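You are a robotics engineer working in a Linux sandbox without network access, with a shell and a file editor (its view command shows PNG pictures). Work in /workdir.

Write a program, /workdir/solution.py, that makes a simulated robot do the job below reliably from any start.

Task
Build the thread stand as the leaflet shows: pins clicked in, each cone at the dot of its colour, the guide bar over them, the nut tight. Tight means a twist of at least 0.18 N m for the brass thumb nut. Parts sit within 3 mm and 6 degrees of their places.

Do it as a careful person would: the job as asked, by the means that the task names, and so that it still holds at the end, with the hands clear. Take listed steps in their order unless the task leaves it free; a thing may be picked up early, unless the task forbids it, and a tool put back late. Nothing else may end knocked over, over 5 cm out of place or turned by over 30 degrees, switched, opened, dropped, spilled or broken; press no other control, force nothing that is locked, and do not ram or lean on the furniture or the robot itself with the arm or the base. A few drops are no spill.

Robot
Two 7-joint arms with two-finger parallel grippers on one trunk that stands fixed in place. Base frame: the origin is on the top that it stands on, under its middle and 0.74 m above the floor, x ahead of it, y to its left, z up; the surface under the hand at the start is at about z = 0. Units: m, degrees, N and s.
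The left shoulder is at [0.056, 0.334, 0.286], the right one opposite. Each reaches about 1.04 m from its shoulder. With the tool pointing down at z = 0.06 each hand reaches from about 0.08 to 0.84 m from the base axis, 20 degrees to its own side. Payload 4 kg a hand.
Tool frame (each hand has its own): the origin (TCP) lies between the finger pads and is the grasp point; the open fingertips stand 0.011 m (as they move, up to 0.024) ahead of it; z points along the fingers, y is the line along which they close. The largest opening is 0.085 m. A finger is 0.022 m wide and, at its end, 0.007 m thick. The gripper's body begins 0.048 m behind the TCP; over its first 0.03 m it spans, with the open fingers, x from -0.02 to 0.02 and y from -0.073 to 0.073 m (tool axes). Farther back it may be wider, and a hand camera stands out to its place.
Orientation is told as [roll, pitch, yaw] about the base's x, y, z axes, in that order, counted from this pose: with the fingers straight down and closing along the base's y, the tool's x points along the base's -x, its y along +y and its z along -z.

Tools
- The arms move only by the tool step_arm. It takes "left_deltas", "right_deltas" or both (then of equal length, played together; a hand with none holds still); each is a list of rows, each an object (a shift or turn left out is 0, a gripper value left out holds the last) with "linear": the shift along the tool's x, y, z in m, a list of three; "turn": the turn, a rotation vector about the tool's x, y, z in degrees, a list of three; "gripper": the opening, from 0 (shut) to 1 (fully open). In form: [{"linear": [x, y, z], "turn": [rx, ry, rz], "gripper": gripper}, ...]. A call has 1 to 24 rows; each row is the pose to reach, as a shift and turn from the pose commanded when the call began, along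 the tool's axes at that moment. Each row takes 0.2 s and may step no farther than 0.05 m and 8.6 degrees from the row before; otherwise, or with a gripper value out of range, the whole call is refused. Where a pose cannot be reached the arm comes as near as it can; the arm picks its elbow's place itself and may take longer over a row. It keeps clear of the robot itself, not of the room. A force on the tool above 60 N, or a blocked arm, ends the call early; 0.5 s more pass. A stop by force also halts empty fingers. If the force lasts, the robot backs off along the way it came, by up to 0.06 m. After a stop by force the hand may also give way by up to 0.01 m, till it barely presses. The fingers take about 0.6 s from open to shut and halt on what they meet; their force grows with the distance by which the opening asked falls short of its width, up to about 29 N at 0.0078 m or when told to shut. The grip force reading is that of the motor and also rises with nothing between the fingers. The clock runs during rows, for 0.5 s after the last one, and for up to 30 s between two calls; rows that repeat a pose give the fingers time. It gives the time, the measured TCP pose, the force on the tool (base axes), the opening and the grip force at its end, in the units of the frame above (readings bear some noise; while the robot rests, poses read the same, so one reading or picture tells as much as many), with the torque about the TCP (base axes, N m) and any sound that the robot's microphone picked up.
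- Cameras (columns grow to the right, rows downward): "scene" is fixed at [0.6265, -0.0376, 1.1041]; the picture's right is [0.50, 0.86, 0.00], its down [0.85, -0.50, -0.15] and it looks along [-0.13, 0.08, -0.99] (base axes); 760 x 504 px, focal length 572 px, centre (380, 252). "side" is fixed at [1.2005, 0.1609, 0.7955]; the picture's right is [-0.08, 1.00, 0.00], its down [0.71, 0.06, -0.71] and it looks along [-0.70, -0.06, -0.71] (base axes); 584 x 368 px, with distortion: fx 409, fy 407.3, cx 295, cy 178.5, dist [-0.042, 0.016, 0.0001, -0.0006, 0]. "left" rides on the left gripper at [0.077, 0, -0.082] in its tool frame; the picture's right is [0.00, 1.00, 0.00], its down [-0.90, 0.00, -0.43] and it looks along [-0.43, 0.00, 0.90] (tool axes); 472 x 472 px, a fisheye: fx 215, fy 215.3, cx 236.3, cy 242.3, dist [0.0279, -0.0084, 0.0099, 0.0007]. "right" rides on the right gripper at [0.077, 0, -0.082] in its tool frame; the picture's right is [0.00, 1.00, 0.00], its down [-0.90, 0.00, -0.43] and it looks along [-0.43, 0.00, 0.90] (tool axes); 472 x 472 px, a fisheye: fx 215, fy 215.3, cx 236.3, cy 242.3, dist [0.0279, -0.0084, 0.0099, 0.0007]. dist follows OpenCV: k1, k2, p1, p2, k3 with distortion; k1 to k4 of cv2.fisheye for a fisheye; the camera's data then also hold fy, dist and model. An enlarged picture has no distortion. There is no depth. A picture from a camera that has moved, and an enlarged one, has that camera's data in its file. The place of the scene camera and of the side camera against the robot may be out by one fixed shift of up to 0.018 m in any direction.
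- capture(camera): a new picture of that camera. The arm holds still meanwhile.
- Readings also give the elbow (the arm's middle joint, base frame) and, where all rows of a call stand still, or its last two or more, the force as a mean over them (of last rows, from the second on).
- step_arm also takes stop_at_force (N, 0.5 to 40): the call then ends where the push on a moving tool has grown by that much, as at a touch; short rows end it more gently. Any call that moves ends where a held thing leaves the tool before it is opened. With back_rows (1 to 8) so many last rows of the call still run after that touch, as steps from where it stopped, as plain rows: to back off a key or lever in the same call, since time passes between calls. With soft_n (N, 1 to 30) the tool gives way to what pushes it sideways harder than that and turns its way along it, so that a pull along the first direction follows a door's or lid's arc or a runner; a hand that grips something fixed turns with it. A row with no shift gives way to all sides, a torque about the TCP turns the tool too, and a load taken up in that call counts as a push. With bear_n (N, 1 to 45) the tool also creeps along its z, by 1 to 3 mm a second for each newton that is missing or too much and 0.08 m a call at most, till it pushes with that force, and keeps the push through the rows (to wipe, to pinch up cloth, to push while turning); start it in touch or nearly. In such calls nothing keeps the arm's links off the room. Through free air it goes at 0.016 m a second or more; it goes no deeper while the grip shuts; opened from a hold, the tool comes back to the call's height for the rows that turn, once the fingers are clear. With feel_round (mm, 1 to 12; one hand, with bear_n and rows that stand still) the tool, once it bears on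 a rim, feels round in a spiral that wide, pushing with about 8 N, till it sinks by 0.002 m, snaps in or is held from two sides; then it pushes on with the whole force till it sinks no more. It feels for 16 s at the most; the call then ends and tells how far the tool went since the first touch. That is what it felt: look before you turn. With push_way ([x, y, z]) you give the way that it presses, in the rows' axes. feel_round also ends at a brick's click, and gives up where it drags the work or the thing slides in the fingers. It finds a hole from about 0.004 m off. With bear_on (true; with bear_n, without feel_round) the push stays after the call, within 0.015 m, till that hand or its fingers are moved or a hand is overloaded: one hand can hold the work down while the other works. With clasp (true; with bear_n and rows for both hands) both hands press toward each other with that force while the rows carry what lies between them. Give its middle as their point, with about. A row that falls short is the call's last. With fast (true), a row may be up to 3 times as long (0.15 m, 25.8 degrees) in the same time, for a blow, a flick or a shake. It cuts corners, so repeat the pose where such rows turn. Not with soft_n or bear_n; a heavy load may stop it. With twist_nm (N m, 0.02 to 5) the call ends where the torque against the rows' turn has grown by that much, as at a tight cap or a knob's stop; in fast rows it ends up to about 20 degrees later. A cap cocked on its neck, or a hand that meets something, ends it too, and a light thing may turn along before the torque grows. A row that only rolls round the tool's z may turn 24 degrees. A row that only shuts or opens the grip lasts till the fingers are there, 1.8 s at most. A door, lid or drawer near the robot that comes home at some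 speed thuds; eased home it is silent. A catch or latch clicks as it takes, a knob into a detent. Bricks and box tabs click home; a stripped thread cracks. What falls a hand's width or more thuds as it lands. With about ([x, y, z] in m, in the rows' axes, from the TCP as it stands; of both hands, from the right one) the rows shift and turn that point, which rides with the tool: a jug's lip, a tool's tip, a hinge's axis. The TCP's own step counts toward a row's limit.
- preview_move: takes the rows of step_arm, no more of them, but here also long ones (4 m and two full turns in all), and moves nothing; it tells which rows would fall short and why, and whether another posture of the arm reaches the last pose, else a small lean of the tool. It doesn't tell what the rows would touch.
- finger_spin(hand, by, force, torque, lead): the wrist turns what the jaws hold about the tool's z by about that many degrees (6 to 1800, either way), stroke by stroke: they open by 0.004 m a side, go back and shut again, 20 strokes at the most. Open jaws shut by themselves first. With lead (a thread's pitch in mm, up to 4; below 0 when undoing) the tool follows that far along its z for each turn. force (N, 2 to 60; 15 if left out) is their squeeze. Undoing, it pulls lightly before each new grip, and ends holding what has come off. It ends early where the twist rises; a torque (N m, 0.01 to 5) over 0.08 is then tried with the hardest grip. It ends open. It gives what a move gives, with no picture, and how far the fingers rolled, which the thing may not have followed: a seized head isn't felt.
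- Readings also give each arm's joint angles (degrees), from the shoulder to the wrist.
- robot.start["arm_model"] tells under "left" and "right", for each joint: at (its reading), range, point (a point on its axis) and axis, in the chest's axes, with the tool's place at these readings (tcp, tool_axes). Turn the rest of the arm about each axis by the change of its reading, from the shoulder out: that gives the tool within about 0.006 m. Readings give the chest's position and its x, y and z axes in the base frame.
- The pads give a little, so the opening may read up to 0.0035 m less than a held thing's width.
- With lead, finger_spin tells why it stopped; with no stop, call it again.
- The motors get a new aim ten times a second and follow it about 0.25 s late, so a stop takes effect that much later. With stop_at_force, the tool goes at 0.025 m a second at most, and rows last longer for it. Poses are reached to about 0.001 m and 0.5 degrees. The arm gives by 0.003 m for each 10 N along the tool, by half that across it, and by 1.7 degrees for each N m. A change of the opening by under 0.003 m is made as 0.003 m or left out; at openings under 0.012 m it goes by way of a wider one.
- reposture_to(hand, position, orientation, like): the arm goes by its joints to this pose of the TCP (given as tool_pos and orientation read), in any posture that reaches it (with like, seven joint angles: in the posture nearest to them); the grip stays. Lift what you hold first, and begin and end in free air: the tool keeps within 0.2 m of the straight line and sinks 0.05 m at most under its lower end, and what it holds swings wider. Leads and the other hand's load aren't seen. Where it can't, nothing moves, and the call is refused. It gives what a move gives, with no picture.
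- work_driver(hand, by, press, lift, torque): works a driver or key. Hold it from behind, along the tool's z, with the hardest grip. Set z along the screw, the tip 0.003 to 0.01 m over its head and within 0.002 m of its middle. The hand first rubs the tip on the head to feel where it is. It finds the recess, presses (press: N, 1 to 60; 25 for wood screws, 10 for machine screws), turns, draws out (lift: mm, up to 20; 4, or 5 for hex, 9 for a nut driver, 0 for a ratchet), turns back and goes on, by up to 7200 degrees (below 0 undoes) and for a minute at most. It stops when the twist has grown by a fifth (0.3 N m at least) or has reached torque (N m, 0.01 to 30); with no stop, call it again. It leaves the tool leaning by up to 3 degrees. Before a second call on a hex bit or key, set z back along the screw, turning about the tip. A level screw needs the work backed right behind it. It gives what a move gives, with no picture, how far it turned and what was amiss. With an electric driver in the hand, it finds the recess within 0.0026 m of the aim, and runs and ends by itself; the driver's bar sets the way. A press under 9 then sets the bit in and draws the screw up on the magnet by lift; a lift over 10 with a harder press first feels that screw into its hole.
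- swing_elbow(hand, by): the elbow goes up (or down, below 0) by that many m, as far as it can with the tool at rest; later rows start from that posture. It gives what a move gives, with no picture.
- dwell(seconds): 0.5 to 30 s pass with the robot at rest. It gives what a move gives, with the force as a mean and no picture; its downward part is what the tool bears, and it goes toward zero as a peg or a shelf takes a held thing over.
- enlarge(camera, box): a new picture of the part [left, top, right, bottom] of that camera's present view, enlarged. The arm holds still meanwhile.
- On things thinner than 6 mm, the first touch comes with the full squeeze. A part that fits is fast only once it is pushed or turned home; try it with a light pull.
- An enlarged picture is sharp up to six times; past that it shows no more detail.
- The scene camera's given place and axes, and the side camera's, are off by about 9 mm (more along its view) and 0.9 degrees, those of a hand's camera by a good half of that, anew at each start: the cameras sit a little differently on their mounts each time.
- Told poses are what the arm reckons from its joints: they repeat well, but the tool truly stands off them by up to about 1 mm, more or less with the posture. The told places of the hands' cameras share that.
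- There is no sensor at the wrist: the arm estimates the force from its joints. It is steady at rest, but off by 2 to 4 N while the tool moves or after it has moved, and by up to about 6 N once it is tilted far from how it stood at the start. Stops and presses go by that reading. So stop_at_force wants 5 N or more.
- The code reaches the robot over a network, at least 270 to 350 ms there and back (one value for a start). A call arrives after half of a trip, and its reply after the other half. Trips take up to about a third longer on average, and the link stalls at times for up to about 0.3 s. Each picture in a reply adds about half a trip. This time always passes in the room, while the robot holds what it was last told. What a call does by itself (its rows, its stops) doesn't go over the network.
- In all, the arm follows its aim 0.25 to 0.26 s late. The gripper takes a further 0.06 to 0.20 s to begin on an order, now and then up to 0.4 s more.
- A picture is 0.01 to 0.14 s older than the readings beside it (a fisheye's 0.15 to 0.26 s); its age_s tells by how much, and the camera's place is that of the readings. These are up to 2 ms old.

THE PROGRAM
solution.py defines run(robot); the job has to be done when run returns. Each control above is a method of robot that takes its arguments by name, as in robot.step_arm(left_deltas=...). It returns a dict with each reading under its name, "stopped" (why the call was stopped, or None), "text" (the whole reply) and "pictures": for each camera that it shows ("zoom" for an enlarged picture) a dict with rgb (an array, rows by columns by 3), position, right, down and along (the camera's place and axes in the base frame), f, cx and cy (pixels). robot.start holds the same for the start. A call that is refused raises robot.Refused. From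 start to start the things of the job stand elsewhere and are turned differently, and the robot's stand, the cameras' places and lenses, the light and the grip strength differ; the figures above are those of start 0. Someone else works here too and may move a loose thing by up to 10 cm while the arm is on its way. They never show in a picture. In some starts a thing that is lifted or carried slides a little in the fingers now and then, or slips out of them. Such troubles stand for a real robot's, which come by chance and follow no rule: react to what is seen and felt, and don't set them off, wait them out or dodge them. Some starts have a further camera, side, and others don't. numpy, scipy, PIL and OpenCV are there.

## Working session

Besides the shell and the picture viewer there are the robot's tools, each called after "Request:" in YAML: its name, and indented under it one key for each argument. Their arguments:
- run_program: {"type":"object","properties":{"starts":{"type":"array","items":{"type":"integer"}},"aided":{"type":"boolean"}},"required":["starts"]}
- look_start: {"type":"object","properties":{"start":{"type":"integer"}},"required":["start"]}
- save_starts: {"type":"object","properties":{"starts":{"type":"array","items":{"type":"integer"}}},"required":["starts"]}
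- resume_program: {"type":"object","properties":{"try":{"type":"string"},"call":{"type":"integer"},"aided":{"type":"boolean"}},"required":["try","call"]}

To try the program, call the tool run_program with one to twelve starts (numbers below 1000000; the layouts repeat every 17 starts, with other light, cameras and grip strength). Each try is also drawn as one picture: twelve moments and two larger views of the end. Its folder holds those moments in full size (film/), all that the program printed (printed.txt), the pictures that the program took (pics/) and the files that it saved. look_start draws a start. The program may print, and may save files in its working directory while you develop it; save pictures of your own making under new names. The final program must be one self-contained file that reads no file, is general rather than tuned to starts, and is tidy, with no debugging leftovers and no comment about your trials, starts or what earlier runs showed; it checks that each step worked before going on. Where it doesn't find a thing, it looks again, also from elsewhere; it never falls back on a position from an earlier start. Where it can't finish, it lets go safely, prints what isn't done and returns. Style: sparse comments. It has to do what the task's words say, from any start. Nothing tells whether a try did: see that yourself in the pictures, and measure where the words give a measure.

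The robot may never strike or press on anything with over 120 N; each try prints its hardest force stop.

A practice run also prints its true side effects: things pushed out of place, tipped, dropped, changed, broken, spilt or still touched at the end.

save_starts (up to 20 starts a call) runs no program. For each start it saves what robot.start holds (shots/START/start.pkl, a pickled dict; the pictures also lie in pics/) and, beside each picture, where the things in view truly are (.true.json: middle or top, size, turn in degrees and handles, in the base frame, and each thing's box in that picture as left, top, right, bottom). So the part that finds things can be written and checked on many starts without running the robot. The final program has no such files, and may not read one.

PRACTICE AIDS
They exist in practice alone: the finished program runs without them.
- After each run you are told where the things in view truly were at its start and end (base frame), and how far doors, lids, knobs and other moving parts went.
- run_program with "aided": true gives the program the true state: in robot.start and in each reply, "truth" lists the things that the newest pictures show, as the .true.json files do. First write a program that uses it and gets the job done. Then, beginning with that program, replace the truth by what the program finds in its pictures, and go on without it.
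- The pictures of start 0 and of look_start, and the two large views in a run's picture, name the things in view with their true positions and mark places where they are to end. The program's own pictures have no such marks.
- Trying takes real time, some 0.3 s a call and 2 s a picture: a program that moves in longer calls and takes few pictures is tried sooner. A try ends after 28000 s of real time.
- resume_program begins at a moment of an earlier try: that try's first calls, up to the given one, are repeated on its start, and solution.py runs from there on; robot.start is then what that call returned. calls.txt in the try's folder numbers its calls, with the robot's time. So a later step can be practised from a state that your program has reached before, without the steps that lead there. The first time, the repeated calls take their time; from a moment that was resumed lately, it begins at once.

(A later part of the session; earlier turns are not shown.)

```bash
cd /workdir && cat src/f_job.py | sed -n 1,360p
```

```text
class Way:
    """How a part is handled, in mm: where the TCP holds it, its width there, how deep it enters, and where
    along it the pads take it when it lies on its side. Holds come in groups that differ by a spin only."""

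    def __init__(self, part, grip, width, entry, sides=(), spins=(range(0, 360, 20),), leans=(0, -12, 12, -25, 25, -35, 35)):
        self.part, self.grip, self.width, self.entry = part, np.array(grip) * MM, width * MM, entry * MM
        self.opening = self.width + 22 * MM
        self.standing = [(1.2 * abs(lean), [self.top_hold(spin, lean) for spin in group]) for lean in leans for group in spins]
        self.lying = [(8 * rank + abs(lean - 65), [self.side_hold(z * MM, spin, sign * lean)])
                      for rank, z in enumerate(sides) for lean in range(45, 140, 10) for spin, sign in ((180, 1), (0, -1))]
        self.handy = self.side_hold(sides[0] * MM, 180, 55) if sides else None

    def corners(self, hold):
        return hold([[x, 0, fingertip(self.width)] for x in (-11 * MM, 11 * MM)])

    def top_hold(self, spin, lean):
        """The pads stay above the part's foot."""
        hold = tool_pose(self.grip, spin, lean)
        return hold * Pose([0, 0, min(0, self.corners(hold)[:, 2].min() - 1.7 * MM) / math.cos(math.radians(lean))])

    def side_hold(self, z, spin, lean):
        """The pads reach a little beyond the part's axis."""
        hold = tool_pose([0, 0, 0], spin, lean)
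        hold = hold.moved([0.35 * self.width, 0, z] - max(self.corners(hold), key=lambda corner: corner[0]))
        return hold.raised(max(0, 1.7 * MM - self.corners(hold)[:, 2].min()))

    def holds(self, lying):
        """Groups of holds, each with its cost, in which only the pads touch the part."""
        balls = hand_balls(self.width + 10 * MM)
        room = balls[:, 3] + 4 * MM * (balls[:, 2] < -0.04)
        return [(cost, group) for cost, group in (self.lying if lying else self.standing)
                if (self.part.distance(group[0](balls[:, :3])) > room).all()]


WAYS = {way.part: way for way in (
    Way(PIN, (0, 0, 68), 10, 14, (65, 48)),
    Way(HOLDER, (0, 0, 38), 36, 76, (36, 24)),
    Way(CONE, (0, 0, 80), 46, 70.5, (74, 55, 36)),
    Way(MAST, (0, 0, 208), 14, 28, (125, 165, 85), (range(0, 360, 90),)),
    Way(BAR, (0, -8, 22), 24, 20, (), ((90,), (270,))),
    Way(NUT, (0, 0, 26), 27.6, 10, (12,)))}
PLAY = {PIN: 3, MAST: 1.4}  # degrees by which it can lean in its seat
HOVER = 0.08
STEM = np.array([(0, 12, 10), (0, -72, 10)]) * MM
PECKS = np.array([(0, 0), (0, 0), (0, 0), (1, 0), (-1, 0), (0, 1), (0, -1), (1.8, 0), (-1.8, 0)]) * MM
TIGHT = 0.27


class Step:
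    """A part and its seat on a host; the offset is in the host's frame."""

    def __init__(self, thing, host, offset, base, colour=None):
        self.thing, self.host, self.offset, self.base, self.colour = thing, host, np.array(offset), base, colour
        self.way = WAYS[thing.part]
        self.origin = Thing(thing.part, thing.local, thing.parent)
        self.rejected, self.fumbles = [], 0

    @property
    def seat(self):
        return upright(self.host.pose(self.offset), self.base.pose.yaw)

    @property
    def mouth(self):
        return upright(self.host.pose(self.offset + UP * self.way.entry), self.base.pose.yaw)

    @property
    def nests(self):
        """Where the part may have dropped into place: its seat, or the hole that it came from."""
        seat = Thing(self.thing.part, self.base.pose.inv() * self.seat, self.base)
        return [seat, self.origin] if self.origin.parent else [seat]

    @property
    def seated(self):
        return self.thing.parent is self.base

    def squared(self, pose):
        """The yaw nearest to a pose's in which the part fits its seat."""
        period = self.thing.part.period
        return pose.yaw - wrap(pose.yaw - self.seat.yaw, period) if period else pose.yaw

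    def __str__(self):
        return f"{self.colour} cone" if self.colour else self.thing.part.name


class Job:
    def __init__(self, robot):
        self.cell = Cell(robot)
        self.arm = self.cell.arms[0]
        self.steps, self.done = [], []

    @property
    def clicked(self):
        return "snap" in self.cell.heard

    def merit(self, arm, poses, opening, rise, skip=()):
        """How good tool poses are for joint room and clearance; below 0 where they won't do."""
        merits = np.full(len(poses), -999.0)
        for i, (pose, gap) in enumerate(zip(poses, arm.clearance(poses, opening, skip, load=False))):
            margin = min(arm.margin(pose), arm.margin(pose.raised(rise))) if gap > 0.5 * MM else 0
            if margin > 3:
                failures = sum(np.linalg.norm((pose.p - bad.p)[:2]) < 0.04 and pose.gap(bad)[1] < 25 for bad in arm.shunned)
                merits[i] = 100 + min(margin, 35) + min(gap, 0.02) * 1000 - 25 * min(failures, 3)
        return merits

    def favour(self, arm):
        return 25 * arm.calibrated + 10 * (arm is self.arm)

    def seatings(self, arm, step, hold):
        """The tool's poses with the part in its seat, and their merits."""
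        poses = [step.seat * upright([0, 0, 0], spin) * hold for spin in range(0, 360, step.thing.part.period or 20)]
        merits = self.merit(arm, poses, step.way.opening, step.way.entry + 0.045, [step.thing])
        return poses, merits - 999 * (step.thing.part is NUT and hold.tilt < 172)

    def landings(self, arm, step, hold, tilt=0):
        """The tool's poses with the part on a free spot of the table, and their merits.
        A part is laid down only so that it can be taken again and stood up."""
        places, room = self.cell.free_places(step.thing, tilt)
        merits = np.where(room > 0.015, 400 * np.minimum(room, 0.06), -999)
        for grasp in [hold] + [step.way.handy] * bool(tilt):
            merits += self.merit(arm, [place * grasp for place in places], step.way.opening, HOVER, [step.thing])
        return [place * hold for place in places], merits

    def takings(self, step):
        """The ways to take a part, each with its merit; a lying pin may be taken by either end."""
        thing = step.thing
        poses = [thing.pose] + [thing.pose.spun(180, thing.middle)] * (thing.part is PIN and thing.pose.lying)
        for arm, pose, (cost, holds) in itertools.product(self.cell.arms, poses, step.way.holds(thing.pose.lying)):
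            merits = self.merit(arm, [pose * hold for hold in holds], step.way.opening, HOVER, [thing])
            if merits.max() > 0:
                yield merits.max() - cost + self.favour(arm), arm, pose, holds[merits.argmax()]

    def plan(self, step):
        """The arm and its pose on the part that suit both the taking and the setting, if there are any."""
        thing = step.thing
        for radius in (0, 0.04, 0.09):
            self.cell.clearing = thing.middle[:2], radius
            options = list(self.takings(step))
            for setting in (self.seatings, *(partial(self.landings, tilt=tilt) for tilt in thing.part.tilts)):
                merits = [take + setting(arm, step, hold)[1].max() for take, arm, _, hold in options]
                if max(merits, default=0) > 0:
                    _, arm, pose, hold = options[np.argmax(merits)]
                    thing.put(pose, thing.parent)
                    return arm, hold
        return None, None

    def shoves(self, thing, way):
        """Strokes of the shut fingers that push a part this way to where it has more room, each with its merit."""
        points, lengths = thing.points, np.arange(0, 0.125, 0.01)
        room = self.cell.room(thing, points + way * lengths[:, None, None]).min(1)
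        unhindered = np.minimum.accumulate(room) > min(room[0], 0) - 2 * MM
        gains = unhindered * (np.minimum(room, 0.025) - room[0] - 0.03 * lengths)
        if gains.max() <= 0:
            return
        tail = thing.middle + way * ((points - thing.middle) @ way).min()
        tail[2] = points[:, 2].min() + 3.5 * MM + fingertip(0)
        sides = [*itertools.product((0, 180), range(-9, 10, 3)), *itertools.product((90, 270), range(-12, 13, 3))]
        for arm, (spin, aside), lead in itertools.product(self.cell.arms, sides, (0.02, 0.04)):
            start = tool_pose(tail - way * lead + np.cross(UP, way) * aside * MM, heading(way) + spin)
            stroke = [start.moved(way * along) for along in np.linspace(0, lengths[gains.argmax()] + lead - 0.01, 7)]
            merit = min(*self.merit(arm, [start], 0, HOVER), *self.merit(arm, stroke, 0, HOVER, [thing]))
            if merit > 0:
                yield merit + self.favour(arm) + 1000 * gains.max() - abs(aside) / 10, arm, start, stroke[-1]

    def shove(self, thing):
        """Pushes a part that lies hemmed in along its length."""
        axis = unit(thing.pose.R[:, 2] * [1, 1, 0])
        options = [*self.shoves(thing, axis), *self.shoves(thing, -axis)] if thing.pose.lying else []
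        if not options:
            raise Trouble(f"the {thing} is out of reach")
        _, arm, start, end = max(options, key=lambda option: option[0])
        self.ready(arm)
        arm.travel(start.raised(HOVER), 0)
        if arm.creep(start, 4 * MM, 7):
            arm.creep(end, 3 * MM)
            arm.slide(arm.commanded.toward(start, 0.1))
        thing.put(thing.pose.moved((arm.pose.p - start.p) * [1, 1, 0]), lost=True)
        self.withdraw()

    def ready(self, arm):
        self.cell.make_way(arm)
        self.arm = arm
        arm.unwind()
        if not arm.calibrated:
            self.cell.calibrate(arm)

    def choose_cone(self, step):
        loose = [cone for cone in self.cell.all(CONE) if cone.parent is None and cone not in step.rejected]
        if not loose:
            step.rejected = []
            raise Trouble(f"no {step} is to be seen")
        step.thing = max(loose, key=lambda cone: (cone.colour == step.colour, cone is step.thing))

    def sight(self, thing):
        """Finds the thing from above it; False if it had to be sought elsewhere."""
        arm, cell, block = self.arm, self.cell, thing.parent
        found = cell.refind(arm, block or thing, 0.78 if block else 0)
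        if block:
            poses = leanings(thing.part, upright(thing.pose.p, block.pose.yaw))
            view = arm.look(thing.points, 0.08 * thing.part.top + 0.005)
            fit = view.best_of(thing.part, poses, [2 * MM, 2 * MM, 0.5 * MM, 1, 1, 1], cell.others(thing), 3)
            if fit.good(0.6, 0.2):
                thing.put(fit.pose, block)
                return True
            if found:
                thing.put(thing.pose, lost=True)
                raise Trouble(f"the {thing} is not in the block")
        if not found:
            arm.shunned.append(arm.pose)
            cell.seek(block or thing)
        return found

    def hover(self, step):
        """Takes the open hand over the part and finds it there; gives the hold."""
        for _ in range(7):
            if step.colour:
                self.choose_cone(step)
            thing = step.thing
            if thing.lost:
                self.cell.seek(thing)
            arm, hold = self.plan(step)
            if not arm:
                self.shove(thing)
                continue
            self.ready(arm)
            expected = thing.pose
            arm.travel((expected * hold).raised(HOVER), step.way.opening)
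            if self.sight(thing):
                if thing.colour != step.colour:
                    step.rejected.append(thing)
                elif apart(thing.part, expected, thing.pose) < 0.015:
                    return hold
        raise Trouble(f"the {step} could not be made out")

    def fetch(self, step):
        hold = self.hover(step)
        arm, thing, way = self.arm, step.thing, step.way
        lying, grasp = thing.pose.lying, thing.pose * hold
        arm.reach(grasp.raised(HOVER - 0.015))
        if not arm.creep(grasp, 5 * MM):
            raise Trouble(f"the hand met something on its way down to the {thing}")
        if not lying:
            slack = [MM, MM, 0.4 * MM, 0.5, 0.5, 1]
            fit = arm.look(thing.points).fit(thing.part, thing.pose, slack, 2 * MM, self.cell.others(thing))
            if not fit.good(0.3, 0.1):
                raise Trouble(f"the {thing} is not between the fingers")
            if fit.good(0.5, 0.1):
                thing.put(fit.pose, thing.parent)
        arm.grip(0)
        if abs(arm.opening + MM - way.width) > max(5 * MM, lying * way.width / 4):
            raise Trouble(f"the fingers did not close on the {thing}")
        thing.put(thing.pose, arm)
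        thing.local.p[1] -= thing.local(way.grip * [1, 1, 0.5])[1]
        if lying:
            thing.local = hold.inv()
        arm.held, arm.width = thing, arm.opening
        self.lift()
        if lying:
            self.gauge()

    def lift(self):
        """Draws the held part straight up until it is clear."""
        arm = self.arm
        poses = [arm.commanded.raised(rise) for rise in np.arange(0.03, 0.125, 0.01)]
        clear = [pose for pose in poses if min(t.distance((pose * arm.held.local)(arm.held.part.balls[:, :3])).min()
                                               for t in self.cell.others(arm.held)) > 0.008]
        if not arm.slide((clear or poses)[0], 0.01):
            raise Trouble(f"the {arm.held} was not lifted")

    def gauge(self):
        """Measures how the part sits in the hand; gives how far it has slid or swung."""
        arm, thing = self.arm, self.arm.held
        points = thing.pose(STEM) if thing.part is BAR else thing.points
        view = arm.look(np.vstack([points, points - thing.pose.R[:, 2] * min(0.03, thing.part.top / 2)]), 0.015)
        slack = [MM, MM, MM, 1.5, 1.5, 1 if thing.part.period else 0]
        fit = view.fit(thing.part, view.tool * thing.local, slack, 2 * MM)
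        pads = Pose([0, 0, 0.015], rot((0, 1, 0), math.degrees(math.atan2(-thing.local.R[0, 2], -thing.local.R[2, 2]))))
        before, after = view.tool * pads, pads.inv() * thing.local
        for swing, coarse in ((21, 1), (66, 2)):
            shifts = [np.array([x, 0, z]) * MM for x in range(-6, 7, coarse) for z in range(-12, 43, coarse)]
            turns = [rot((0, 1, 0), angle) for angle in np.arange(-swing, swing + 1, 1.5 * coarse)]
            poses = [before * Pose(shift, turn) * after for turn in turns for shift in shifts]
            slid = view.best_of(thing.part, [before * after] + poses, slack)
            fit = slid if slid.seen > 0.2 and slid.support > fit.support + 0.08 else fit
            if fit.good(0.65, 0.2):
                break
        if not fit.good(0.5, 0.2):
            raise Trouble(f"the {thing} can't be made out in the hand")
        was, thing.local = thing.local, view.tool.inv() * fit.pose
        return apart(thing.part, was, thing.local)

    def put_down(self, step):
        """Stands the held part on a free spot of the table, or else lays it there."""
        arm, thing = self.arm, self.arm.held
        for _ in range(3):
            for tilt in thing.part.tilts:
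                poses, merits = self.landings(arm, step, thing.local.inv(), tilt)
                if merits.max() > 0:
                    break
            else:
                raise Trouble(f"there is no room to put the {thing} down")
            place = poses[merits.argmax()] * thing.local
            arm.travel(poses[merits.argmax()].raised(0.045))
            with suppress(Trouble):
                if self.gauge() < 0.02:
                    break
        goal = place * thing.local.inv()
        arm.reach(goal.raised(0.03))
        self.set_free(goal.raised(-2 * MM))

    def set_free(self, goal):
        """Lowers the held part until it touches, and lets go."""
        arm, thing = self.arm, self.arm.held
        if arm.creep(goal.raised(8 * MM), 4 * MM, 8):
            arm.creep(goal, MM, 6)
        thing.put(thing.pose)
        arm.held = None
        arm.grip(WAYS[thing.part].opening)
        self.withdraw()

    def vantage(self, step):
        """A pose beside the seat from which the camera sees it."""
        arm, thing, cell = self.arm, step.thing, self.cell
        goals, merits = self.seatings(arm, step, thing.local.inv())
        marks = np.vstack([cell.base.pose(BASE.edges[::5, :3]), step.mouth(circle(0, 0, 1, 6)[::3, :3])])
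        weights = np.r_[BASE.edges[::5, 7] / BASE.edges[::5, 7].sum(), np.full(10, 0.1)]
        options = []
        for i in np.argsort(-merits)[:8]:
            back, side = rot(UP, split(goals[i])[0])[:, :2].T
            size = min(thing.part.radius, 0.03) + 0.008
            for shift in (back * size, side * (size + 0.01), -side * (size + 0.01), -back * 0.08):
                pose = goals[i].moved(step.mouth.p - step.seat.p + shift).raised(0.04)
                if merits[i] > 0 and arm.margin(pose) > 3 and arm.clearance([pose])[0] > 0.008:
                    blocking = cell.others(thing) + [Thing(thing.part, pose * thing.local)]
                    seen = arm.preview(pose).free(marks, cell.base, [t for t in blocking if t is not cell.base]) @ weights
                    options.append((merits[i] + 25 * seen - 100 * np.linalg.norm(shift), pose))
        if not options:
            raise Trouble(f"the seat of the {thing} is out of reach")
        return max(options, key=lambda option: option[0])[1]

    def fit_base(self):
        cell, base = self.cell, self.cell.base
        view = self.arm.look(base.pose(BASE_MARKS), 0.03)
        return view.fit(BASE, base.pose, [3 * MM, 3 * MM, 0.7 * MM, 0, 0, 1], 3 * MM, cell.others(base))

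    def survey_base(self):
        """Measures the base from where the hand is; False if it is missing from its place."""
        fit = self.fit_base()
        if fit.seen > 0.2 and fit.support < 0.7 and self.cell.refind(self.arm, self.cell.base):
            fit = self.fit_base()
        if fit.good(0.6, 0.1):
            self.cell.base.put(fit.pose)
        return fit.seen < 0.2 or fit.support >= 0.6

    def survey_host(self, step):
        """Measures how the pin or mast that takes the part leans."""
        arm, cell, base, host = self.arm, self.cell, self.cell.base, step.host
        if host is not base:
            part = STUD if step.thing.part is NUT else host.part
```

```bash
cd /workdir && cat src/f_job.py | sed -n 361,700p
```

```text
            view = arm.look(step.mouth([[0, 0, 0], [0, 0, -0.02]]), 0.015)
            poses = leanings(host.part, host.pose, PLAY[host.part])
            fit = view.best_of(part, poses, [0.1 * MM, 0.1 * MM, 0, 0.5, 0.5, 0], cell.others(host), 3)
            if fit.good(0.55, 0.15):
                host.put(fit.pose, base)

    def bring(self, step):
        """Carries the part to beside its seat and measures both."""
        for _ in range(5):
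            expected = step.mouth.p
            self.arm.travel(self.vantage(step))
            slid = self.gauge()
            if not self.survey_base():
                self.cell.seek(self.cell.base)
            elif np.linalg.norm(step.mouth.p - expected) < 0.01 and slid < 0.015:
                return self.survey_host(step)
        raise Trouble("the base could not be made out")

    def line_up(self, step):
        """Takes the part to just over its seat; gives the tool's pose with the part at the mouth."""
        arm, thing = self.arm, step.thing
        goal = upright(step.mouth.p, step.squared(thing.pose)) * thing.local.inv()
        if arm.pose.gap(goal)[0] > 0.02:
            arm.reach(goal.raised(max(0.018, arm.pose.p[2] - goal.p[2] - 0.01)))
        if not arm.creep(goal.raised(8 * MM), 5 * MM):
            raise Trouble(f"the {thing} met something over its seat")
        return goal

    def enter(self, step):
        """Lowers the part until it is in its seat, trying round about where it meets the rim."""
        arm, thing = self.arm, step.thing

        def depth():
            return step.mouth.p[2] - thing.pose.p[2]

        goal = self.line_up(step)
        for count, peck in enumerate(PECKS):
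            if count == 2:
                arm.reach(arm.commanded.raised(0.01))
                self.gauge()
                goal = self.line_up(step)
            pose = goal.moved(rot(UP, split(goal)[0]) @ [*peck, 0])
            if arm.creep(pose.raised(3 * MM), 3 * MM, 9):
                arm.creep(pose.raised(-4.5 * MM), 1.3 * MM, 9)
            if depth() > 2.3 * MM:
                break
            arm.slide(arm.commanded.raised(4 * MM))
        else:
            arm.creep(goal.raised(MM), 2 * MM, 9)
            arm.bear(8, 3, feel_round=4)
            if depth() < 2.3 * MM:
                raise Trouble(f"the {thing} did not go in")
        if thing.part is NUT:
            return
        short = 5.5 * MM if thing.part is PIN else 2 * MM
        for attempt in range(3):
            arm.creep(arm.commanded.moved(step.seat.p - step.mouth.p + UP * (depth() - 1.5 * MM)), 4 * MM)
            if depth() < step.way.entry - short and (attempt or thing.part is BAR) and not self.clicked:
                arm.bear(10, 3, feel_round=3)
            if depth() > step.way.entry - short or self.clicked:
                return
        raise Trouble(f"the {thing} jammed")

    def seat_part(self, step):
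        """Takes the part to its seat, starts it there and lets go."""
        for regrasps in (2, 1, 0):
            if not self.arm.held:
                self.fetch(step)
            if not regrasps or self.seatings(self.arm, step, step.thing.local.inv())[1].max() > 0:
                break
            self.put_down(step)
        arm, thing = self.arm, step.thing
        self.cell.heard = ""
        self.bring(step)
        self.enter(step)
        if not self.clicked:
            fit = self.fit_base()
            if fit.seen > 0.2 and fit.support < 0.3:
                raise Trouble("the base has moved")
        for sway in (0, MM):
            if thing.part is PIN and not self.clicked:
                arm.bear(18, sway=sway)
        place = step.seat.p
        if thing.part is PIN:
            arm.slide(arm.commanded.moved((place - thing.pose(step.way.grip)) * [1, 1, 0]))
        if thing.part is NUT:
            arm.act("finger_spin", by=900, lead=1.0, torque=0.25)
            place[2] = thing.pose.p[2]
        thing.put(upright(place, step.squared(thing.pose)), self.cell.base)
        arm.held = None
        arm.grip(step.way.opening)
        self.withdraw()

    def withdraw(self):
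        arm = self.arm
        rises = [rise for rise in (HOVER, 0.06, 0.045) if arm.margin(arm.pose.raised(rise)) > 2]
        arm.reach(arm.pose.raised((rises or [0.03])[0]))

    def click(self, step):
        """Presses a pin on its top with the shut fingers until it clicks."""
        arm, top = self.arm, step.thing.pose([0, 0, PIN.top])
        poses = [tool_pose(top, spin, lean) * Pose([0, 0, -fingertip(0)]) for lean in (0, -12, 12, -25, 25) for spin in range(0, 360, 20)]
        merits = self.merit(arm, poses, 0, 0.03, [step.thing]) - [2 * abs(split(p)[1]) + p.gap(arm.pose)[1] / 20 for p in poses]
        pose = poses[merits.argmax()]
        arm.travel(pose.raised(0.025), 0)
        arm.creep(pose.raised(-MM), 2 * MM, 8)
        for force, sway in ((28, 0), (28, 2 * MM), (38, 2 * MM), (45, 3 * MM)):
            if not self.clicked:
                arm.bear(force, sway=sway)
        arm.reach(pose.raised(0.03))
        arm.grip(step.way.opening)
        arm.reach(pose.raised(0.05))
        self.inspect(step)
        if not self.clicked:
            raise Trouble("the pin does not click in")

    def over_nut(self, step, height):
        """The tool's pose for the nut at a height over its seat, with room for the wrist to turn."""
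        bearing = self.arm.bearing(step.seat.p)
        yaw = bearing + np.clip((split(self.arm.pose)[0] - bearing) % 360, 60, 320)
        return tool_pose(step.seat.p + step.way.grip + UP * height, yaw)

    def twist(self, step):
        """Turns the snug nut a little farther; gives the twist that it held."""
        arm = self.arm
        arm.grip(step.way.opening)
        arm.reach(self.over_nut(step, 0))
        arm.grip(0)
        if abs(arm.opening - step.way.width) > 0.005:
            raise Trouble("the nut is not on the stud")
        arm.play([arm.commanded * upright([0, 0, 0], turn) for turn in (1, 2, 3, 4, 5, 6, 6)])
        loaded = arm.reading("ft_torque")[2]
        arm.grip(step.way.opening)
        return loaded - arm.reading("ft_torque")[2]

    def tighten(self, step):
        """Runs the nut down and turns it until the wrist holds the twist."""
        arm, twist = self.arm, 0.0
        pose = self.over_nut(step, max(step.thing.pose.p[2] - step.seat.p[2], 1.5 * MM))
        arm.travel(pose.raised(0.04), step.way.opening)
        if not arm.creep(pose, 5 * MM):
            raise Trouble("the hand met something on its way down to the nut")
        for _ in range(6):
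            if not arm.act("finger_spin", by=900, lead=1.0, torque=0.25)["stopped"]:
                height = max(arm.pose.p[2] - step.way.grip[2] - step.seat.p[2], 1.5 * MM)
                arm.reach(tool_pose(step.seat.raised(height)(step.way.grip), split(arm.pose)[0]))
                continue
            for _ in range(12):
                twist = self.twist(step)
                if not 0.07 < twist < TIGHT:
                    break
            if twist >= TIGHT:
                step.thing.put(step.seat, self.cell.base)
                self.withdraw()
                self.inspect(step)
                if step.thing.pose.p[2] - step.seat.p[2] > 2.5 * MM:
                    raise Trouble("the nut is stuck above the bar")
                return
        raise Trouble("the nut does not get tight")

    def nudge(self, way, place, direction, beyond):
        """Pushes the nut with one pad until it stands so far beyond a place, and eases off."""
        arm = self.arm
        poses = [tool_pose(place + way.grip, heading(direction) + turn) for turn in (90, 270)]
        pose = max(poses, key=lambda pose: min(arm.margin(pose), 25) - pose.gap(arm.pose)[1] / 30)
        arm.travel(pose.raised(0.04), way.opening)
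        arm.reach(pose, 0.01)
        room = (arm.opening - way.width) / 2
        arm.slide(pose.moved(direction * (room + beyond)), MM)
        arm.slide(pose.moved(direction * (room - 2 * MM)), 0.3 * MM)
        arm.reach(pose)

    def straighten(self, bar, nut):
        """The bar's weight tips the mast in its socket; rocking it back moves its foot so that it stands upright."""
        for _ in range(6):
            self.survey_base()
            self.inspect(bar)
            true = self.cell.base.pose * Pose(SOCKET + UP * (SHOULDER - WAYS[MAST].entry))
            aside, back, _ = true.inv()(bar.thing.pose(BAR.middle / 2)) - BAR.middle / 2
            if math.hypot(aside, back) < 1.8 * MM:
                return
            with suppress(Trouble):
                if abs(aside) > 1.4 * MM:
                    place = bar.thing.pose([0, 0, BAR.top])[:2] - true.R[:2, 0] * aside
                    self.nudge(nut.way, np.r_[place, nut.seat.p[2]], -np.sign(aside) * true.R[:, 0], 0)
                else:
                    self.nudge(nut.way, true([0, 0, BAR.top]), true.R[:, 1], 3.7 * MM)
            self.withdraw()
        raise Trouble("the mast still leans")

    def seen_in_seat(self, step):
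        thing = step.thing
        view = self.arm.look(thing.points, 0.02)
        if thing.part is BAR:
            poses = scatter(thing.pose, [3 * MM, 3 * MM, 0, 3, 0, 6], [MM, MM, MM, 1.5, 1, 0.75])
            slack = [MM, MM, MM, 2, 2, 1]
        elif thing.part is NUT:
            poses, slack = scatter(thing.pose, [3 * MM, 3 * MM, 6 * MM, 0, 0, 0], [MM] * 6), [MM, MM, MM, 1, 1, 0]
        elif thing.part in PLAY:
            poses, slack = leanings(thing.part, step.seat, PLAY[thing.part]), [0.2 * MM, 0.2 * MM, 0, 0.5, 0.5, 0.5]
        else:
            poses, slack = scatter(thing.pose, [0, 0, 6 * MM, 0, 0, 0], [MM] * 6), [0.3 * MM, 0.3 * MM, 2 * MM, 0.5, 0.5, 0.5]
        fit = view.best_of(thing.part, poses, slack, self.cell.others(thing), 3)
        if not fit.good(0.55, 0.2) or abs(fit.pose.p[2] - step.seat.p[2]) > (12 if thing.part is NUT else 6) * MM:
            return False
        if thing.part not in (HOLDER, CONE):
            thing.put(fit.pose, self.cell.base)
        return True

    def inspect(self, step):
        """Checks by pictures, from several sides if need be, that the part is in its seat."""
        arm, cell, thing = self.arm, self.cell, step.thing
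        for attempt in range(3):
            if attempt and cell.overlook(thing.pose([0, 0, thing.part.top]), 0.24, [arm]) and not self.survey_base():
                cell.seek(cell.base)
            elif self.seen_in_seat(step):
                return
        thing.put(thing.pose, lost=True)
        raise Trouble(f"the {thing} is not in its seat")

    def fit_part(self, step):
        if step.thing.lost:
            self.cell.seek(step.thing, step.nests)
        if not step.seated:
            self.seat_part(step)
        self.inspect(step)
        if step.thing.part is PIN and not self.clicked:
            self.click(step)
        if step.thing.part is NUT:
            self.tighten(step)

    def recover(self, step):
        """Gets the hand clear; a part that will not go in is put down to be taken afresh."""
        arm = self.arm
        arm.shunned.append(arm.pose)
        if not arm.held:
            arm.grip(max(arm.opening, step.way.opening))
        if arm.pose.p[2] < 0.4:
            self.withdraw()
        if arm.held:
            step.fumbles += 1
            if step.fumbles % 2 == 0:
                self.put_down(step)

    def mount(self, step):
        self.cell.mirages, self.cell.heard = [], ""
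        for arm in self.cell.arms:
            arm.shunned = []
        if step.colour:
            self.choose_cone(step)
        for attempt in range(8):
            try:
                if attempt:
                    self.recover(step)
                return self.fit_part(step)
            except Trouble as trouble:
                print(f"Trouble with the {step}: {trouble}.")
        raise Trouble(f"the {step} could not be fitted")

    def find_kit(self):
        """The cameras agree only after calibration, which needs the places of the base and the tall mast."""
        cell = self.cell
        for views in (cell.scene_views(), cell.hand_views(), cell.hand_views(SWEEP[::-1])):
            cell.things = []
            cell.survey(views)
            if cell.all(BASE) and cell.all(BLOCK):
                break
        else:
            raise Trouble("the base or the pin block can't be found")
        for arm in cell.arms * 2:
            with suppress(Trouble):
                self.ready(arm)
                break
        if cell.lacking:
            cell.survey(itertools.chain(cell.hand_views(), cell.scene_views(), cell.hand_views(SWEEP[::-1])))
        missing = [part.name for part in cell.lacking if len(cell.all(part)) < len(HOLES)]
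        if missing:
            raise Trouble("not found: " + ", ".join(missing))
        cell.rest = cell.all(BAR)[0].middle

    def prepare(self):
        """Finds the kit, reads the dots and lists the steps in the leaflet's order."""
        cell = self.cell
        cell.lift_hands()
        self.find_kit()
        readings = [dots for dots in cell.dot_votes if len(set(dots) - {"black"}) == len(DOTS)]
        if not readings:
            raise Trouble("the dots on the base can't be read")
        base, pins, mast = cell.base, cell.all(PIN), cell.all(MAST)[0]
        dots = max(readings, key=readings.count)
        steps = [Step(pin, base, hole - UP * WAYS[PIN].entry, base) for pin, hole in zip(pins, HOLES)]
        steps += [Step(holder, pin, UP * WAYS[PIN].entry, base) for holder, pin in zip(cell.all(HOLDER), pins)]
        steps += [Step(cone, base, hole + UP * 5.5 * MM, base, dot) for cone, dot, hole in zip(cell.all(CONE), dots, HOLES)]
        steps += [Step(mast, base, SOCKET - UP * WAYS[MAST].entry, base), Step(cell.all(BAR)[0], mast, UP * SHOULDER, base),
                  Step(cell.all(NUT)[0], mast, UP * (SHOULDER + BAR.top), base)]
        self.steps = steps

    def build(self):
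        if not self.steps:
            self.prepare()
        while self.steps:
            self.mount(self.steps[0])
            self.done.append(self.steps.pop(0))
        self.straighten(*self.done[-2:])

    def leave(self):
        """Puts down what is held and takes the hands clear."""
        arm = self.arm
        with suppress(Trouble):
            if arm.held:
                self.put_down(self.steps[0])
        with suppress(Trouble):
            if arm.held:
                self.set_free(arm.pose.raised(-arm.held.points[:, 2].min()))
            arm.grip(max(arm.opening, 0.05))
        for arm in self.cell.arms:
            with suppress(Trouble):
                arm.park()


def run(robot):
    job = Job(robot)
    try:
        job.build()
    except Trouble as trouble:
        print(f"Not finished: {trouble}.")
        print("Not done:", ", ".join(map(str, job.steps)) or ("setting the mast upright" if job.done else "all steps"))
    job.leave()
```

```bash
cd /workdir && cat src/e_cell.py; cat tmp/s1.py; cat dev/st.py
```

```text
KIT = {BASE: 1, BAR: 1, CONE: 4, HOLDER: 3, BLOCK: 1, NUT: 1}
BASE_MARKS = np.array([*HOLES, *DOTS, SOCKET])
SCENE_TILES = ((0.45, 0.12), (0.25, -0.1), (0.68, 0.34), (0.25, 0.25), (0.6, -0.1), (0.55, 0.5), (0.8, 0.1))
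SWEEP = ((0.45, 0.15), (0.25, 0.25), (0.45, 0.4), (0.7, 0.5), (0.7, 0.25), (0.55, -0.05), (0.3, -0.2), (0.2, 0.0))


class Cell:
    """The robot and what is known of the table."""

    def __init__(self, robot):
        self.robot, self.reply = robot, robot.start
        self.scene = View(robot.start["pictures"]["scene"])
        self.things, self.ground, self.fence, self.rest = [], [], None, None
        self.berth, self.clearing = 0.06, (np.zeros(2), -9.0)
        self.heard = ""
        self.dot_votes, self.mirages = [], []
        self.arms = [Arm(self, hand) for hand in HANDS]

    def call(self, name, **arguments):
        try:
            reply = getattr(self.robot, name)(**arguments)
        except self.robot.Refused as refusal:
            raise Trouble(f"{name} was refused: {refusal}") from None
        if "left_tool_pos" in reply:
            self.reply = reply
            self.heard += "".join(line for line in reply["text"].splitlines() if line.startswith("heard"))
        return reply

    def enlarge(self, camera, wide, pixels, pad):
        size = np.array(wide.rgb.shape[1::-1])
        low, high = pixels.min(0) - pad, pixels.max(0) + pad
        half = np.minimum(size * max(((high - low) / size).max(), 1 / 6), size) / 2
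        middle = np.clip((low + high) / 2, half, size - half)
        box = np.r_[middle - half, middle + half].round().astype(int).tolist()
        return self.call("enlarge", camera=camera, box=box)["pictures"]["zoom"]

    def all(self, part):
        return [thing for thing in self.things if thing.part is part]

    @property
    def base(self):
        return self.all(BASE)[0]

    def others(self, thing):
        return [other for other in self.things if other is not thing and not other.lost]

    def note_ground(self):
        self.ground = [thing.middle[:2] for thing in self.things]
        self.ground += [mark[:2] for base in self.all(BASE) for mark in base.pose(BASE_MARKS)]
        self.fence = ConvexHull(self.ground, qhull_options="QJ").equations if len(self.ground) > 3 else None

    def beyond(self, points):
        """How far points lie outside the ground that the kit was found on."""
        return (points[..., :2] @ self.fence[:, :2].T + self.fence[:, 2]).max(-1)

    def unknown_distance(self, points):
        """Outside that ground and the clearing round a stray part, something as tall as the leaflet may be in the way."""
        if self.fence is None:
            return points[..., 2] - 0.27
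        centre, radius = self.clearing
        outside = np.minimum(self.beyond(points), np.linalg.norm(points[..., :2] - centre, axis=-1) - radius)
        return np.maximum(points[..., 2] - 0.27, 0.87 * (0.06 + 0.55 * points[..., 2] - outside))

    def room(self, thing, points):
        """The room that a thing would have to spare at these points."""
        gaps = [other.distance(points) for other in self.others(thing)] + [0.07 - 4 * self.beyond(points)]
        return np.min(gaps + [np.linalg.norm(points - self.rest, axis=-1) - 0.07], 0)

    def free_places(self, thing, tilt):
        """Poses for a thing on the emptiest parts of the table, and the room that each has."""
        low, high = np.min(self.ground, 0), np.max(self.ground, 0)
        spots = np.array(list(itertools.product(*(np.arange(a, b, 0.03) for a, b in zip(low, high)), [0.015])))
        places = [thing.part.resting(spot, 0, tilt).spun(yaw, spot)
                  for spot in spots[np.argsort(-self.room(thing, spots))[:40]] for yaw in range(0, 360, 30)]
        return places, self.room(thing, np.array([place(thing.part.balls[::3, :3]) for place in places])).min(1)

    def lift_hands(self):
        rises = {arm: arm.pose.R.T @ UP * max(0, 0.42 - arm.pose.p[2]) for arm in self.arms}
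        self.call("step_arm", **{f"{arm.hand}_deltas": [{"linear": (rise * k / 10).tolist()} for k in range(1, 11)]
                                 for arm, rise in rises.items()})
        for arm in self.arms:
            arm.track()
            arm.park()

    def make_way(self, arm):
        for other in self.arms:
            if other is not arm:
                other.park()

    def overlook(self, centre, distance, arms):
        """Takes a camera to a new place above a point; gives its arm, or None where none gets there."""
        options = [(arm, arm.aim(centre, distance, arm.bearing(centre) + turn, lean))
                   for arm in arms for turn in range(30, 360, 50) for lean in (22, 0, -12)]
        options = [(min(arm.margin(pose), 25) + 20 * arm.calibrated + split(pose)[1] / 3, arm, pose) for arm, pose in options
                   if arm.margin(pose) > 5 and arm.clearance([pose], FULL_OPEN)[0] > 0.03
                   and (pose.gap(arm.pose)[0] > 0.15 or pose.gap(arm.pose)[1] > 60)]
        for _, arm, pose in sorted(options, key=lambda option: -option[0])[:3]:
            with suppress(Trouble):
                self.make_way(arm)
                arm.travel(pose, None if arm.held else FULL_OPEN)
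                return arm
        return None

    def hand_views(self, places=SWEEP, radius=0.22):
        """Views of these places, each with the middle and radius of what it covers."""
        for x, y, *_ in places:
            centre = np.r_[x, y, 0.03]
            arm = self.overlook(centre, 0.46, [arm for arm in self.arms if arm.held] or self.arms)
            if arm:
                yield arm.look(centre, radius), centre, radius + 0.04

    def scene_views(self):
        for arm in self.arms:
            if not arm.held:
                arm.park()
        scene = self.scene
        for x, y in SCENE_TILES:
            centre = np.r_[x, y, 0.03]
            picture = self.enlarge("scene", scene, scene.project([centre]), 0.24 / scene.pixel(centre))
            yield View(picture, np.r_[(scene.told.inv() * scene.camera).p, 0, 0, 0]), centre, 0.36

    def flats(self, part):
        """The things on which a part may have come to rest."""
        return [] if part in (BASE, BLOCK) else self.all(BASE) + self.all(BLOCK)

    def level(self, part, points):
        """The height of the top under each point."""
        levels = np.zeros(points.shape[:-1])
        for flat in self.flats(part):
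            *_, top = flat.part.boxes[0]
            over = flat.distance(points * [1, 1, 0] + UP * top / 2) < -2 * MM
            levels = np.where(over, top, levels)
        return levels

    def settle(self, view, part, pose):
        """The pose, along the line of sight, in which a part rests on what is under it."""
        mark = part.middle if pose.lying else part.middle * [1, 1, 0] + UP * part.top
        seen = place = pose(mark)
        sight = (view.camera.p - seen) / (view.camera.p - seen)[2]
        for _ in range(2):
            if pose.lying:
                poses = [part.resting(place, 0, tilt).spun(heading(pose.R[:, 2]), place)
                         for tilt in part.tilts[-1] + np.arange(-30, 31, 2)]
                points = np.array([p(part.keel) for p in poses])
                rises = (self.level(part, points) - points[..., 2]).max(1)
                rest = min((p.raised(rise) for p, rise in zip(poses, rises)), key=lambda p: p(mark)[2])
            else:
                level = self.level(part, place)
                if part is BAR and (view.tool is None or abs(pose.p[2] - REST_TOP) < abs(pose.p[2] - level)):
                    level = REST_TOP
                rest = part.resting(place, level).spun(pose.yaw, place)
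            place = seen + sight * (rest(mark) - seen)[2]
        return rest.moved(place - rest(mark))

    def match(self, view, part, guess, radius, swing, others, rough=False, most=4):
        """Parts of a kind that rest about as guessed, the best first; rough allows for a camera that is out."""
        depth = (0.01 if part.radius > 0.05 else 3 * MM) if rough else MM
        slack = [5 * MM, 5 * MM, depth, rough, rough, 3 if part.period else 0]
        fits = []
        for fit in view.candidates(part, guess, radius, swing, most) + [Fit(guess)]:
            pose = self.settle(view, part, fit.pose)
            if not pose.lying:
                shapes = [CAPS.get(part, part)] + [part] * (part in CAPS and not rough)
                reach = (4 if part.radius > 0.05 else 1.5) * MM
                fit = max((view.fit(shape, pose, slack, reach, others) for shape in shapes), key=lambda f: f.support)
            elif part in CAPS:
                ridge = pose(line((-8, 0, 0), (-8, 0, part.top / MM))[:, :3])
                shifts = scatter(pose, [0, MM, 5 * MM, 0, 0, 0], [0.5 * MM] * 6)
                pose = view.best_of(part, shifts, [0, MM, 2 * MM, 1, 0, 0], others, 3).pose
                fit = Fit(pose, fit.support, view.free(ridge, Thing(part, pose), others).mean() ** 3)
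            else:
                fit = view.fit_fallen(part, pose, others)
            if rough and part in (BLOCK, BAR) and 0.4 < fit.support < 0.8:
                poses = scatter(fit.pose, [6 * MM, 4 * MM, 0.016, 0, 0, 1], [MM, MM, 4 * MM, 1, 1, 0.5])
                fit = max(fit, view.best_of(part, poses, slack, others, 2), key=lambda f: f.support)
            if part is BAR and view.tool and 0.3 < fit.support < 0.8:
                tilted = view.fit_fallen(part, fit.pose, others)
                fit = tilted if tilted.support > fit.support + 0.1 else fit
            if fit.seen > 0.25 and fit.support > 0.62 and looks_right(view, part, fit.pose):
                fit.colour = cone_colour(view, fit.pose) if part is CONE and not pose.lying else None
                if part is not BAR or fit.pose.tilt < 4:
                    fit.pose = self.settle(view, part, fit.pose)
                if not self.taken(view, Thing(part, fit.pose), others):
                    fits.append(fit)
        return sorted(fits, key=lambda fit: -fit.support)

    def taken(self, view, thing, known):
        """Whether a known thing is in that place or, for a standing rod, anywhere behind its cap."""
        part, cap = thing.part, thing.pose([0, 0, thing.part.top])
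        behind = np.linspace(cap, view.onto_table(cap), 40 if part in CAPS and not thing.pose.lying else 0)
        rivals = [t for t in known if t not in self.flats(part) and getattr(t.parent, "part", None) is not part]
        return any(rival.distance(thing.middle) < 0.008 or (rival.distance(behind) < 2 * MM).any() for rival in rivals)

    def spot(self, view, part, centre, radius, known, tilt=0):
        """Parts of a kind in a wide view, other than the known things."""
        found = []
        guess = part.resting(centre, REST_TOP if part is BAR else 0, tilt)
        for fit in self.match(view, part, guess, radius, 180, known, True, 20 if part in CAPS else 12):
            thing = Thing(part, fit.pose, colour=fit.colour)
            whole = not part.period or view.shows(thing.points).all()
            doubtful = (tilt or part in CAPS) and not (view.tool and amid_wood(view, thing, known))
            if fit.good(0.62 if tilt else 0.72, 0.35) and whole and not doubtful and not self.taken(view, thing, found):
                found.append(thing)
        return found

    @property
    def lacking(self):
        return {part: count - len(self.all(part)) for part, count in KIT.items() if len(self.all(part)) < count}

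    def survey(self, views):
        """Goes through the views until the kit is complete."""
        for view, centre, radius in views:
            for part, count in self.lacking.items():
                found = self.spot(view, part, centre, radius, self.things)[:count]
                self.things += found
                if found and part is BLOCK:
                    self.things += [Thing(PIN, Pose(seat), found[0]) for seat in PIN_SEATS]
                    self.things += [Thing(MAST, Pose(MAST_SEAT), found[0])]
                    self.orient(view, found[0])
            self.note_ground()
            if not self.lacking:
                return

    def orient(self, view, block):
        """Tells the two ends of the block apart by what stands in it."""
        def support(pose):
            block.put(pose)
            riders = [thing for thing in self.things if thing.parent is block]
            slack = [2 * MM, 2 * MM, MM, 0.5, 0.5, 0]
            fits = [view.best_of(t.part, scatter(t.pose, [4 * MM, 4 * MM, 0, 0, 0, 0], [MM] * 6), slack, self.others(t), 2)
                    for t in riders]
            return sum(fit.support * fit.seen for fit in fits)

        block.put(max([block.pose, block.pose * upright([0, 0, 0], 180)], key=support))

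    def finds(self, view, centre, radius, thing, nests):
        """Where a view shows a thing: in one of its nests, or standing or lying in the open."""
        part, others = thing.part, self.others(thing)
        for nest in nests if view.tool else ():
            poses = leanings(part, nest.pose) if part in CAPS else scatter(nest.pose, [2 * MM, 2 * MM, 3 * MM, 0, 0, 0], [MM] * 6)
            fit = view.best_of(CAPS.get(part, part), poses, [0.5 * MM] * 3 + [0.2] * 3, others, 3)
            if fit.good(0.75, 0.35) and (part not in CAPS or looks_right(view, part, fit.pose)):
                yield nest
        for tilt in part.tilts if view.tool else (0,):
            yield from self.spot(view, part, centre, radius, others, tilt)

    def seek(self, thing, nests=()):
        """Finds a thing that is no longer where it was; places that misled twice are passed over."""
        if not thing.lost and (thing.pose.lying or thing.part in CAPS):
            self.mirages.append(thing.middle)
        views = itertools.chain(self.hand_views([thing.middle] * 2, 0.19), self.scene_views(), self.hand_views())
        for view, centre, radius in views:
            finds = self.finds(view, centre, radius, thing, nests)
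            for found in sorted(finds, key=lambda t: (t.parent is None, np.linalg.norm((t.middle - centre)[:2]))):
                misled = sum(np.linalg.norm(found.middle - mirage) < 0.02 for mirage in self.mirages)
                if found.colour in (thing.colour, None) and misled < 2 and self.beyond(found.middle) < 0.25:
                    thing.put(found.pose, found.parent)
                    if thing.part is BLOCK:
                        self.orient(view, thing)
                    return
        self.mirages = []
        raise Trouble(f"the {thing} is nowhere to be seen")

    def refind(self, arm, thing, support=0.0):
        """Finds a loose thing close to where it was, from where the hand is."""
        view = arm.look(thing.points, 0.03)
        fits = self.match(view, thing.part, thing.pose, 0.03, 18 if thing.pose.lying else 8, self.others(thing))
        if not fits or fits[0].support < support:
            return False
        thing.put(fits[0].pose)
        thing.colour = fits[0].colour or thing.colour
        return True

    def calibrate(self, arm):
        """Finds how the hand's camera truly sits, from views of the base."""
        base, first = self.base, self.base.pose
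        centre = base.pose([0, 0.014, PLATE_TOP])
        outward = centre[:2] - arm.kin.shoulder[:2]
        spot = arm.kin.shoulder[:2] + unit(outward) * np.clip(np.linalg.norm(outward), 0.36, 0.58)
        bearing = arm.bearing(spot)
        poses = [tool_pose([*spot, 0.29], bearing + turn) for turn in (180, 290)]
        poses += [tool_pose([*spot, 0.185], bearing + turn) for turn in (300, 180, 60)]
        poses += [tool_pose([*spot, 0.29], bearing + 70)]
        poses += [arm.aim(centre + rot(UP, bearing) @ [along, 0, 0], 0.33, bearing + turn, 22)
                  for along, turn in ((-0.06, 110), (0.07, 150))]
        sights = []
        for pose in poses:
            lifted = [pose.raised(rise) for rise in (0, 0.04, 0.08, 0.14)]
            lifted = [pose for pose in lifted if arm.margin(pose) > 4 and arm.clearance([pose], FULL_OPEN)[0] > 0.03]
            if not lifted:
                continue
            arm.travel(lifted[0], FULL_OPEN)
            view = arm.look(base.pose(BASE_MARKS), 0.02 if sights else 0.045)
            fits = self.match(view, BASE, base.pose, 0.045, 6, self.others(base), True, 2)
            if fits and fits[0].good():
                fit = view.fit(BASE, fits[0].seen_at, [0.01] * 3 + [2] * 3, 1.5 * MM, self.others(base))
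                sights.append((view, view.project(fit.pose(BASE_MARKS))))
                base.put(upright([*fit.pose.p[:2], 0], fit.pose.yaw))
                if view.free(fit.pose(DOTS), Thing(BASE, fit.pose), self.others(base)).all():
                    self.dot_votes.append(dot_colours(view, fit.pose))
        if len(sights) < 5:
            self.seek(base)
            raise Trouble("too few views of the base")

        def misses(x):
            marks = upright(x[6:9], math.degrees(x[9]))(BASE_MARKS)
            slips = x[10:].reshape(-1, 6)
            rows = [(lens(view.picture, view.told.nudged(x[:6] + slip).inv()(marks)) - pixels).ravel() / 0.1
                    for (view, pixels), slip in zip(sights, slips)]
            return np.concatenate([*rows, (slips / ([0.2 * MM] * 3 + [0.0005] * 3)).ravel(), x[:6] / 0.01, [x[8] / MM]])

        guess = np.r_[arm.correction, base.pose.p, math.radians(base.pose.yaw), np.zeros(6 * len(sights))]
        x = least_squares(misses, guess, x_scale=1e-3).x
        if abs(x[10:].reshape(-1, 6)[:, :3]).max() > 1.2 * MM:
            raise Trouble("the views of the base disagree")
        base.put(upright(x[6:9], math.degrees(x[9])))
        if not any(other.calibrated for other in self.arms):
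            shift = np.r_[(base.pose.p - first.p)[:2], 0]
            self.scene.camera = self.scene.camera.moved(shift)
            for thing in self.others(base):
                if thing.parent is None:
                    thing.put(thing.pose.moved(shift))
            self.note_ground()
        arm.correction, arm.calibrated, self.berth = x[:6], True, 0.035
exec(open('dev/st.py').read())
job=state('036_start50',193); step=job.steps[0]; th=step.thing; cell=job.cell; arm=job.arm
print(arm.pose.p, split(arm.pose), arm.kin.solve(arm.pose), arm.margin(arm.pose))
print('seat',job.seatings(arm,step,th.local.inv())[1].max())
poses,merits=job.landings(arm,step,th.local.inv(),0)
order=np.argsort(-merits)[:12]
for i in order:
    goal=poses[i].raised(0.045)
    print(round(merits[i],1),goal.p/MM,np.round(split(goal)),arm.kin.solve(goal).round())
goal=poses[order[0]].raised(0.045)
for pull in (0,.05,.1):
  for h in (0.2,0.25,0.33,0.39):
    path=arm.route(goal,h,pull); J=[arm.kin.solve(p) for p in path]
    m=[round(arm.kin.margin(q)) for q in J]; k=int(np.argmin(m))
    print(pull,h,min(m),None if J[k] is None else J[k].round(),np.round(split(path[k])),round(arm.clearance(path).min()/MM),arm.can_follow(path))
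print(arm.kin.low,arm.kin.high)
# offline: exec this, then job = state('026_start6', 42)
import os, sys, pickle
_cwd = os.getcwd(); os.makedirs('/workdir/tmp/wd', exist_ok=True); os.chdir('/workdir/tmp/wd')
import glob
for _f in sorted(glob.glob('/workdir/src/[a-z]_*.py')) + ['/workdir/dev/debug.py']: exec(open(_f).read())
os.chdir(_cwd)
class _R:
    class Refused(Exception): pass
def state(run, call): return load_state(f'/workdir/runs/{run}/state{call:04d}.pkl', _R())
def plot(cell, extra=(), name='/workdir/tmp/plot.png'):
    im = np.full((900, 1000, 3), 255, np.uint8); P = lambda p: (int((0.6 - p[1]) * 900), int((0.95 - p[0]) * 900))
    g = np.array([[x, y, 0] for x in np.arange(0, 0.95, 0.005) for y in np.arange(-0.5, 0.6, 0.005)])
    for p in g[cell.beyond(g) < 0]: cv2.circle(im, P(p), 2, (225, 235, 225), -1)
    for t in cell.things:
        for p in t.points: cv2.circle(im, P(p), 1, (0, 0, 255) if t.pose.lying else (0, 0, 0), -1)
    for p in extra: cv2.circle(im, P(p), 2, (255, 0, 0), -1)
    cv2.imwrite(name, im)
import re
def load(f):
    d=json.load(open(f[:-4]+'.json')); d['rgb']=cv2.imread(f)[...,::-1].copy(); return d
_d=open('/workdir/dev/data.py').read(); exec(_d[_d.index('def run_views'):])
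def states(run): return sorted(int(f[-8:-4]) for f in glob.glob(f'/workdir/runs/{run}/state*.pkl'))
def spied(part_name):
    pass
```

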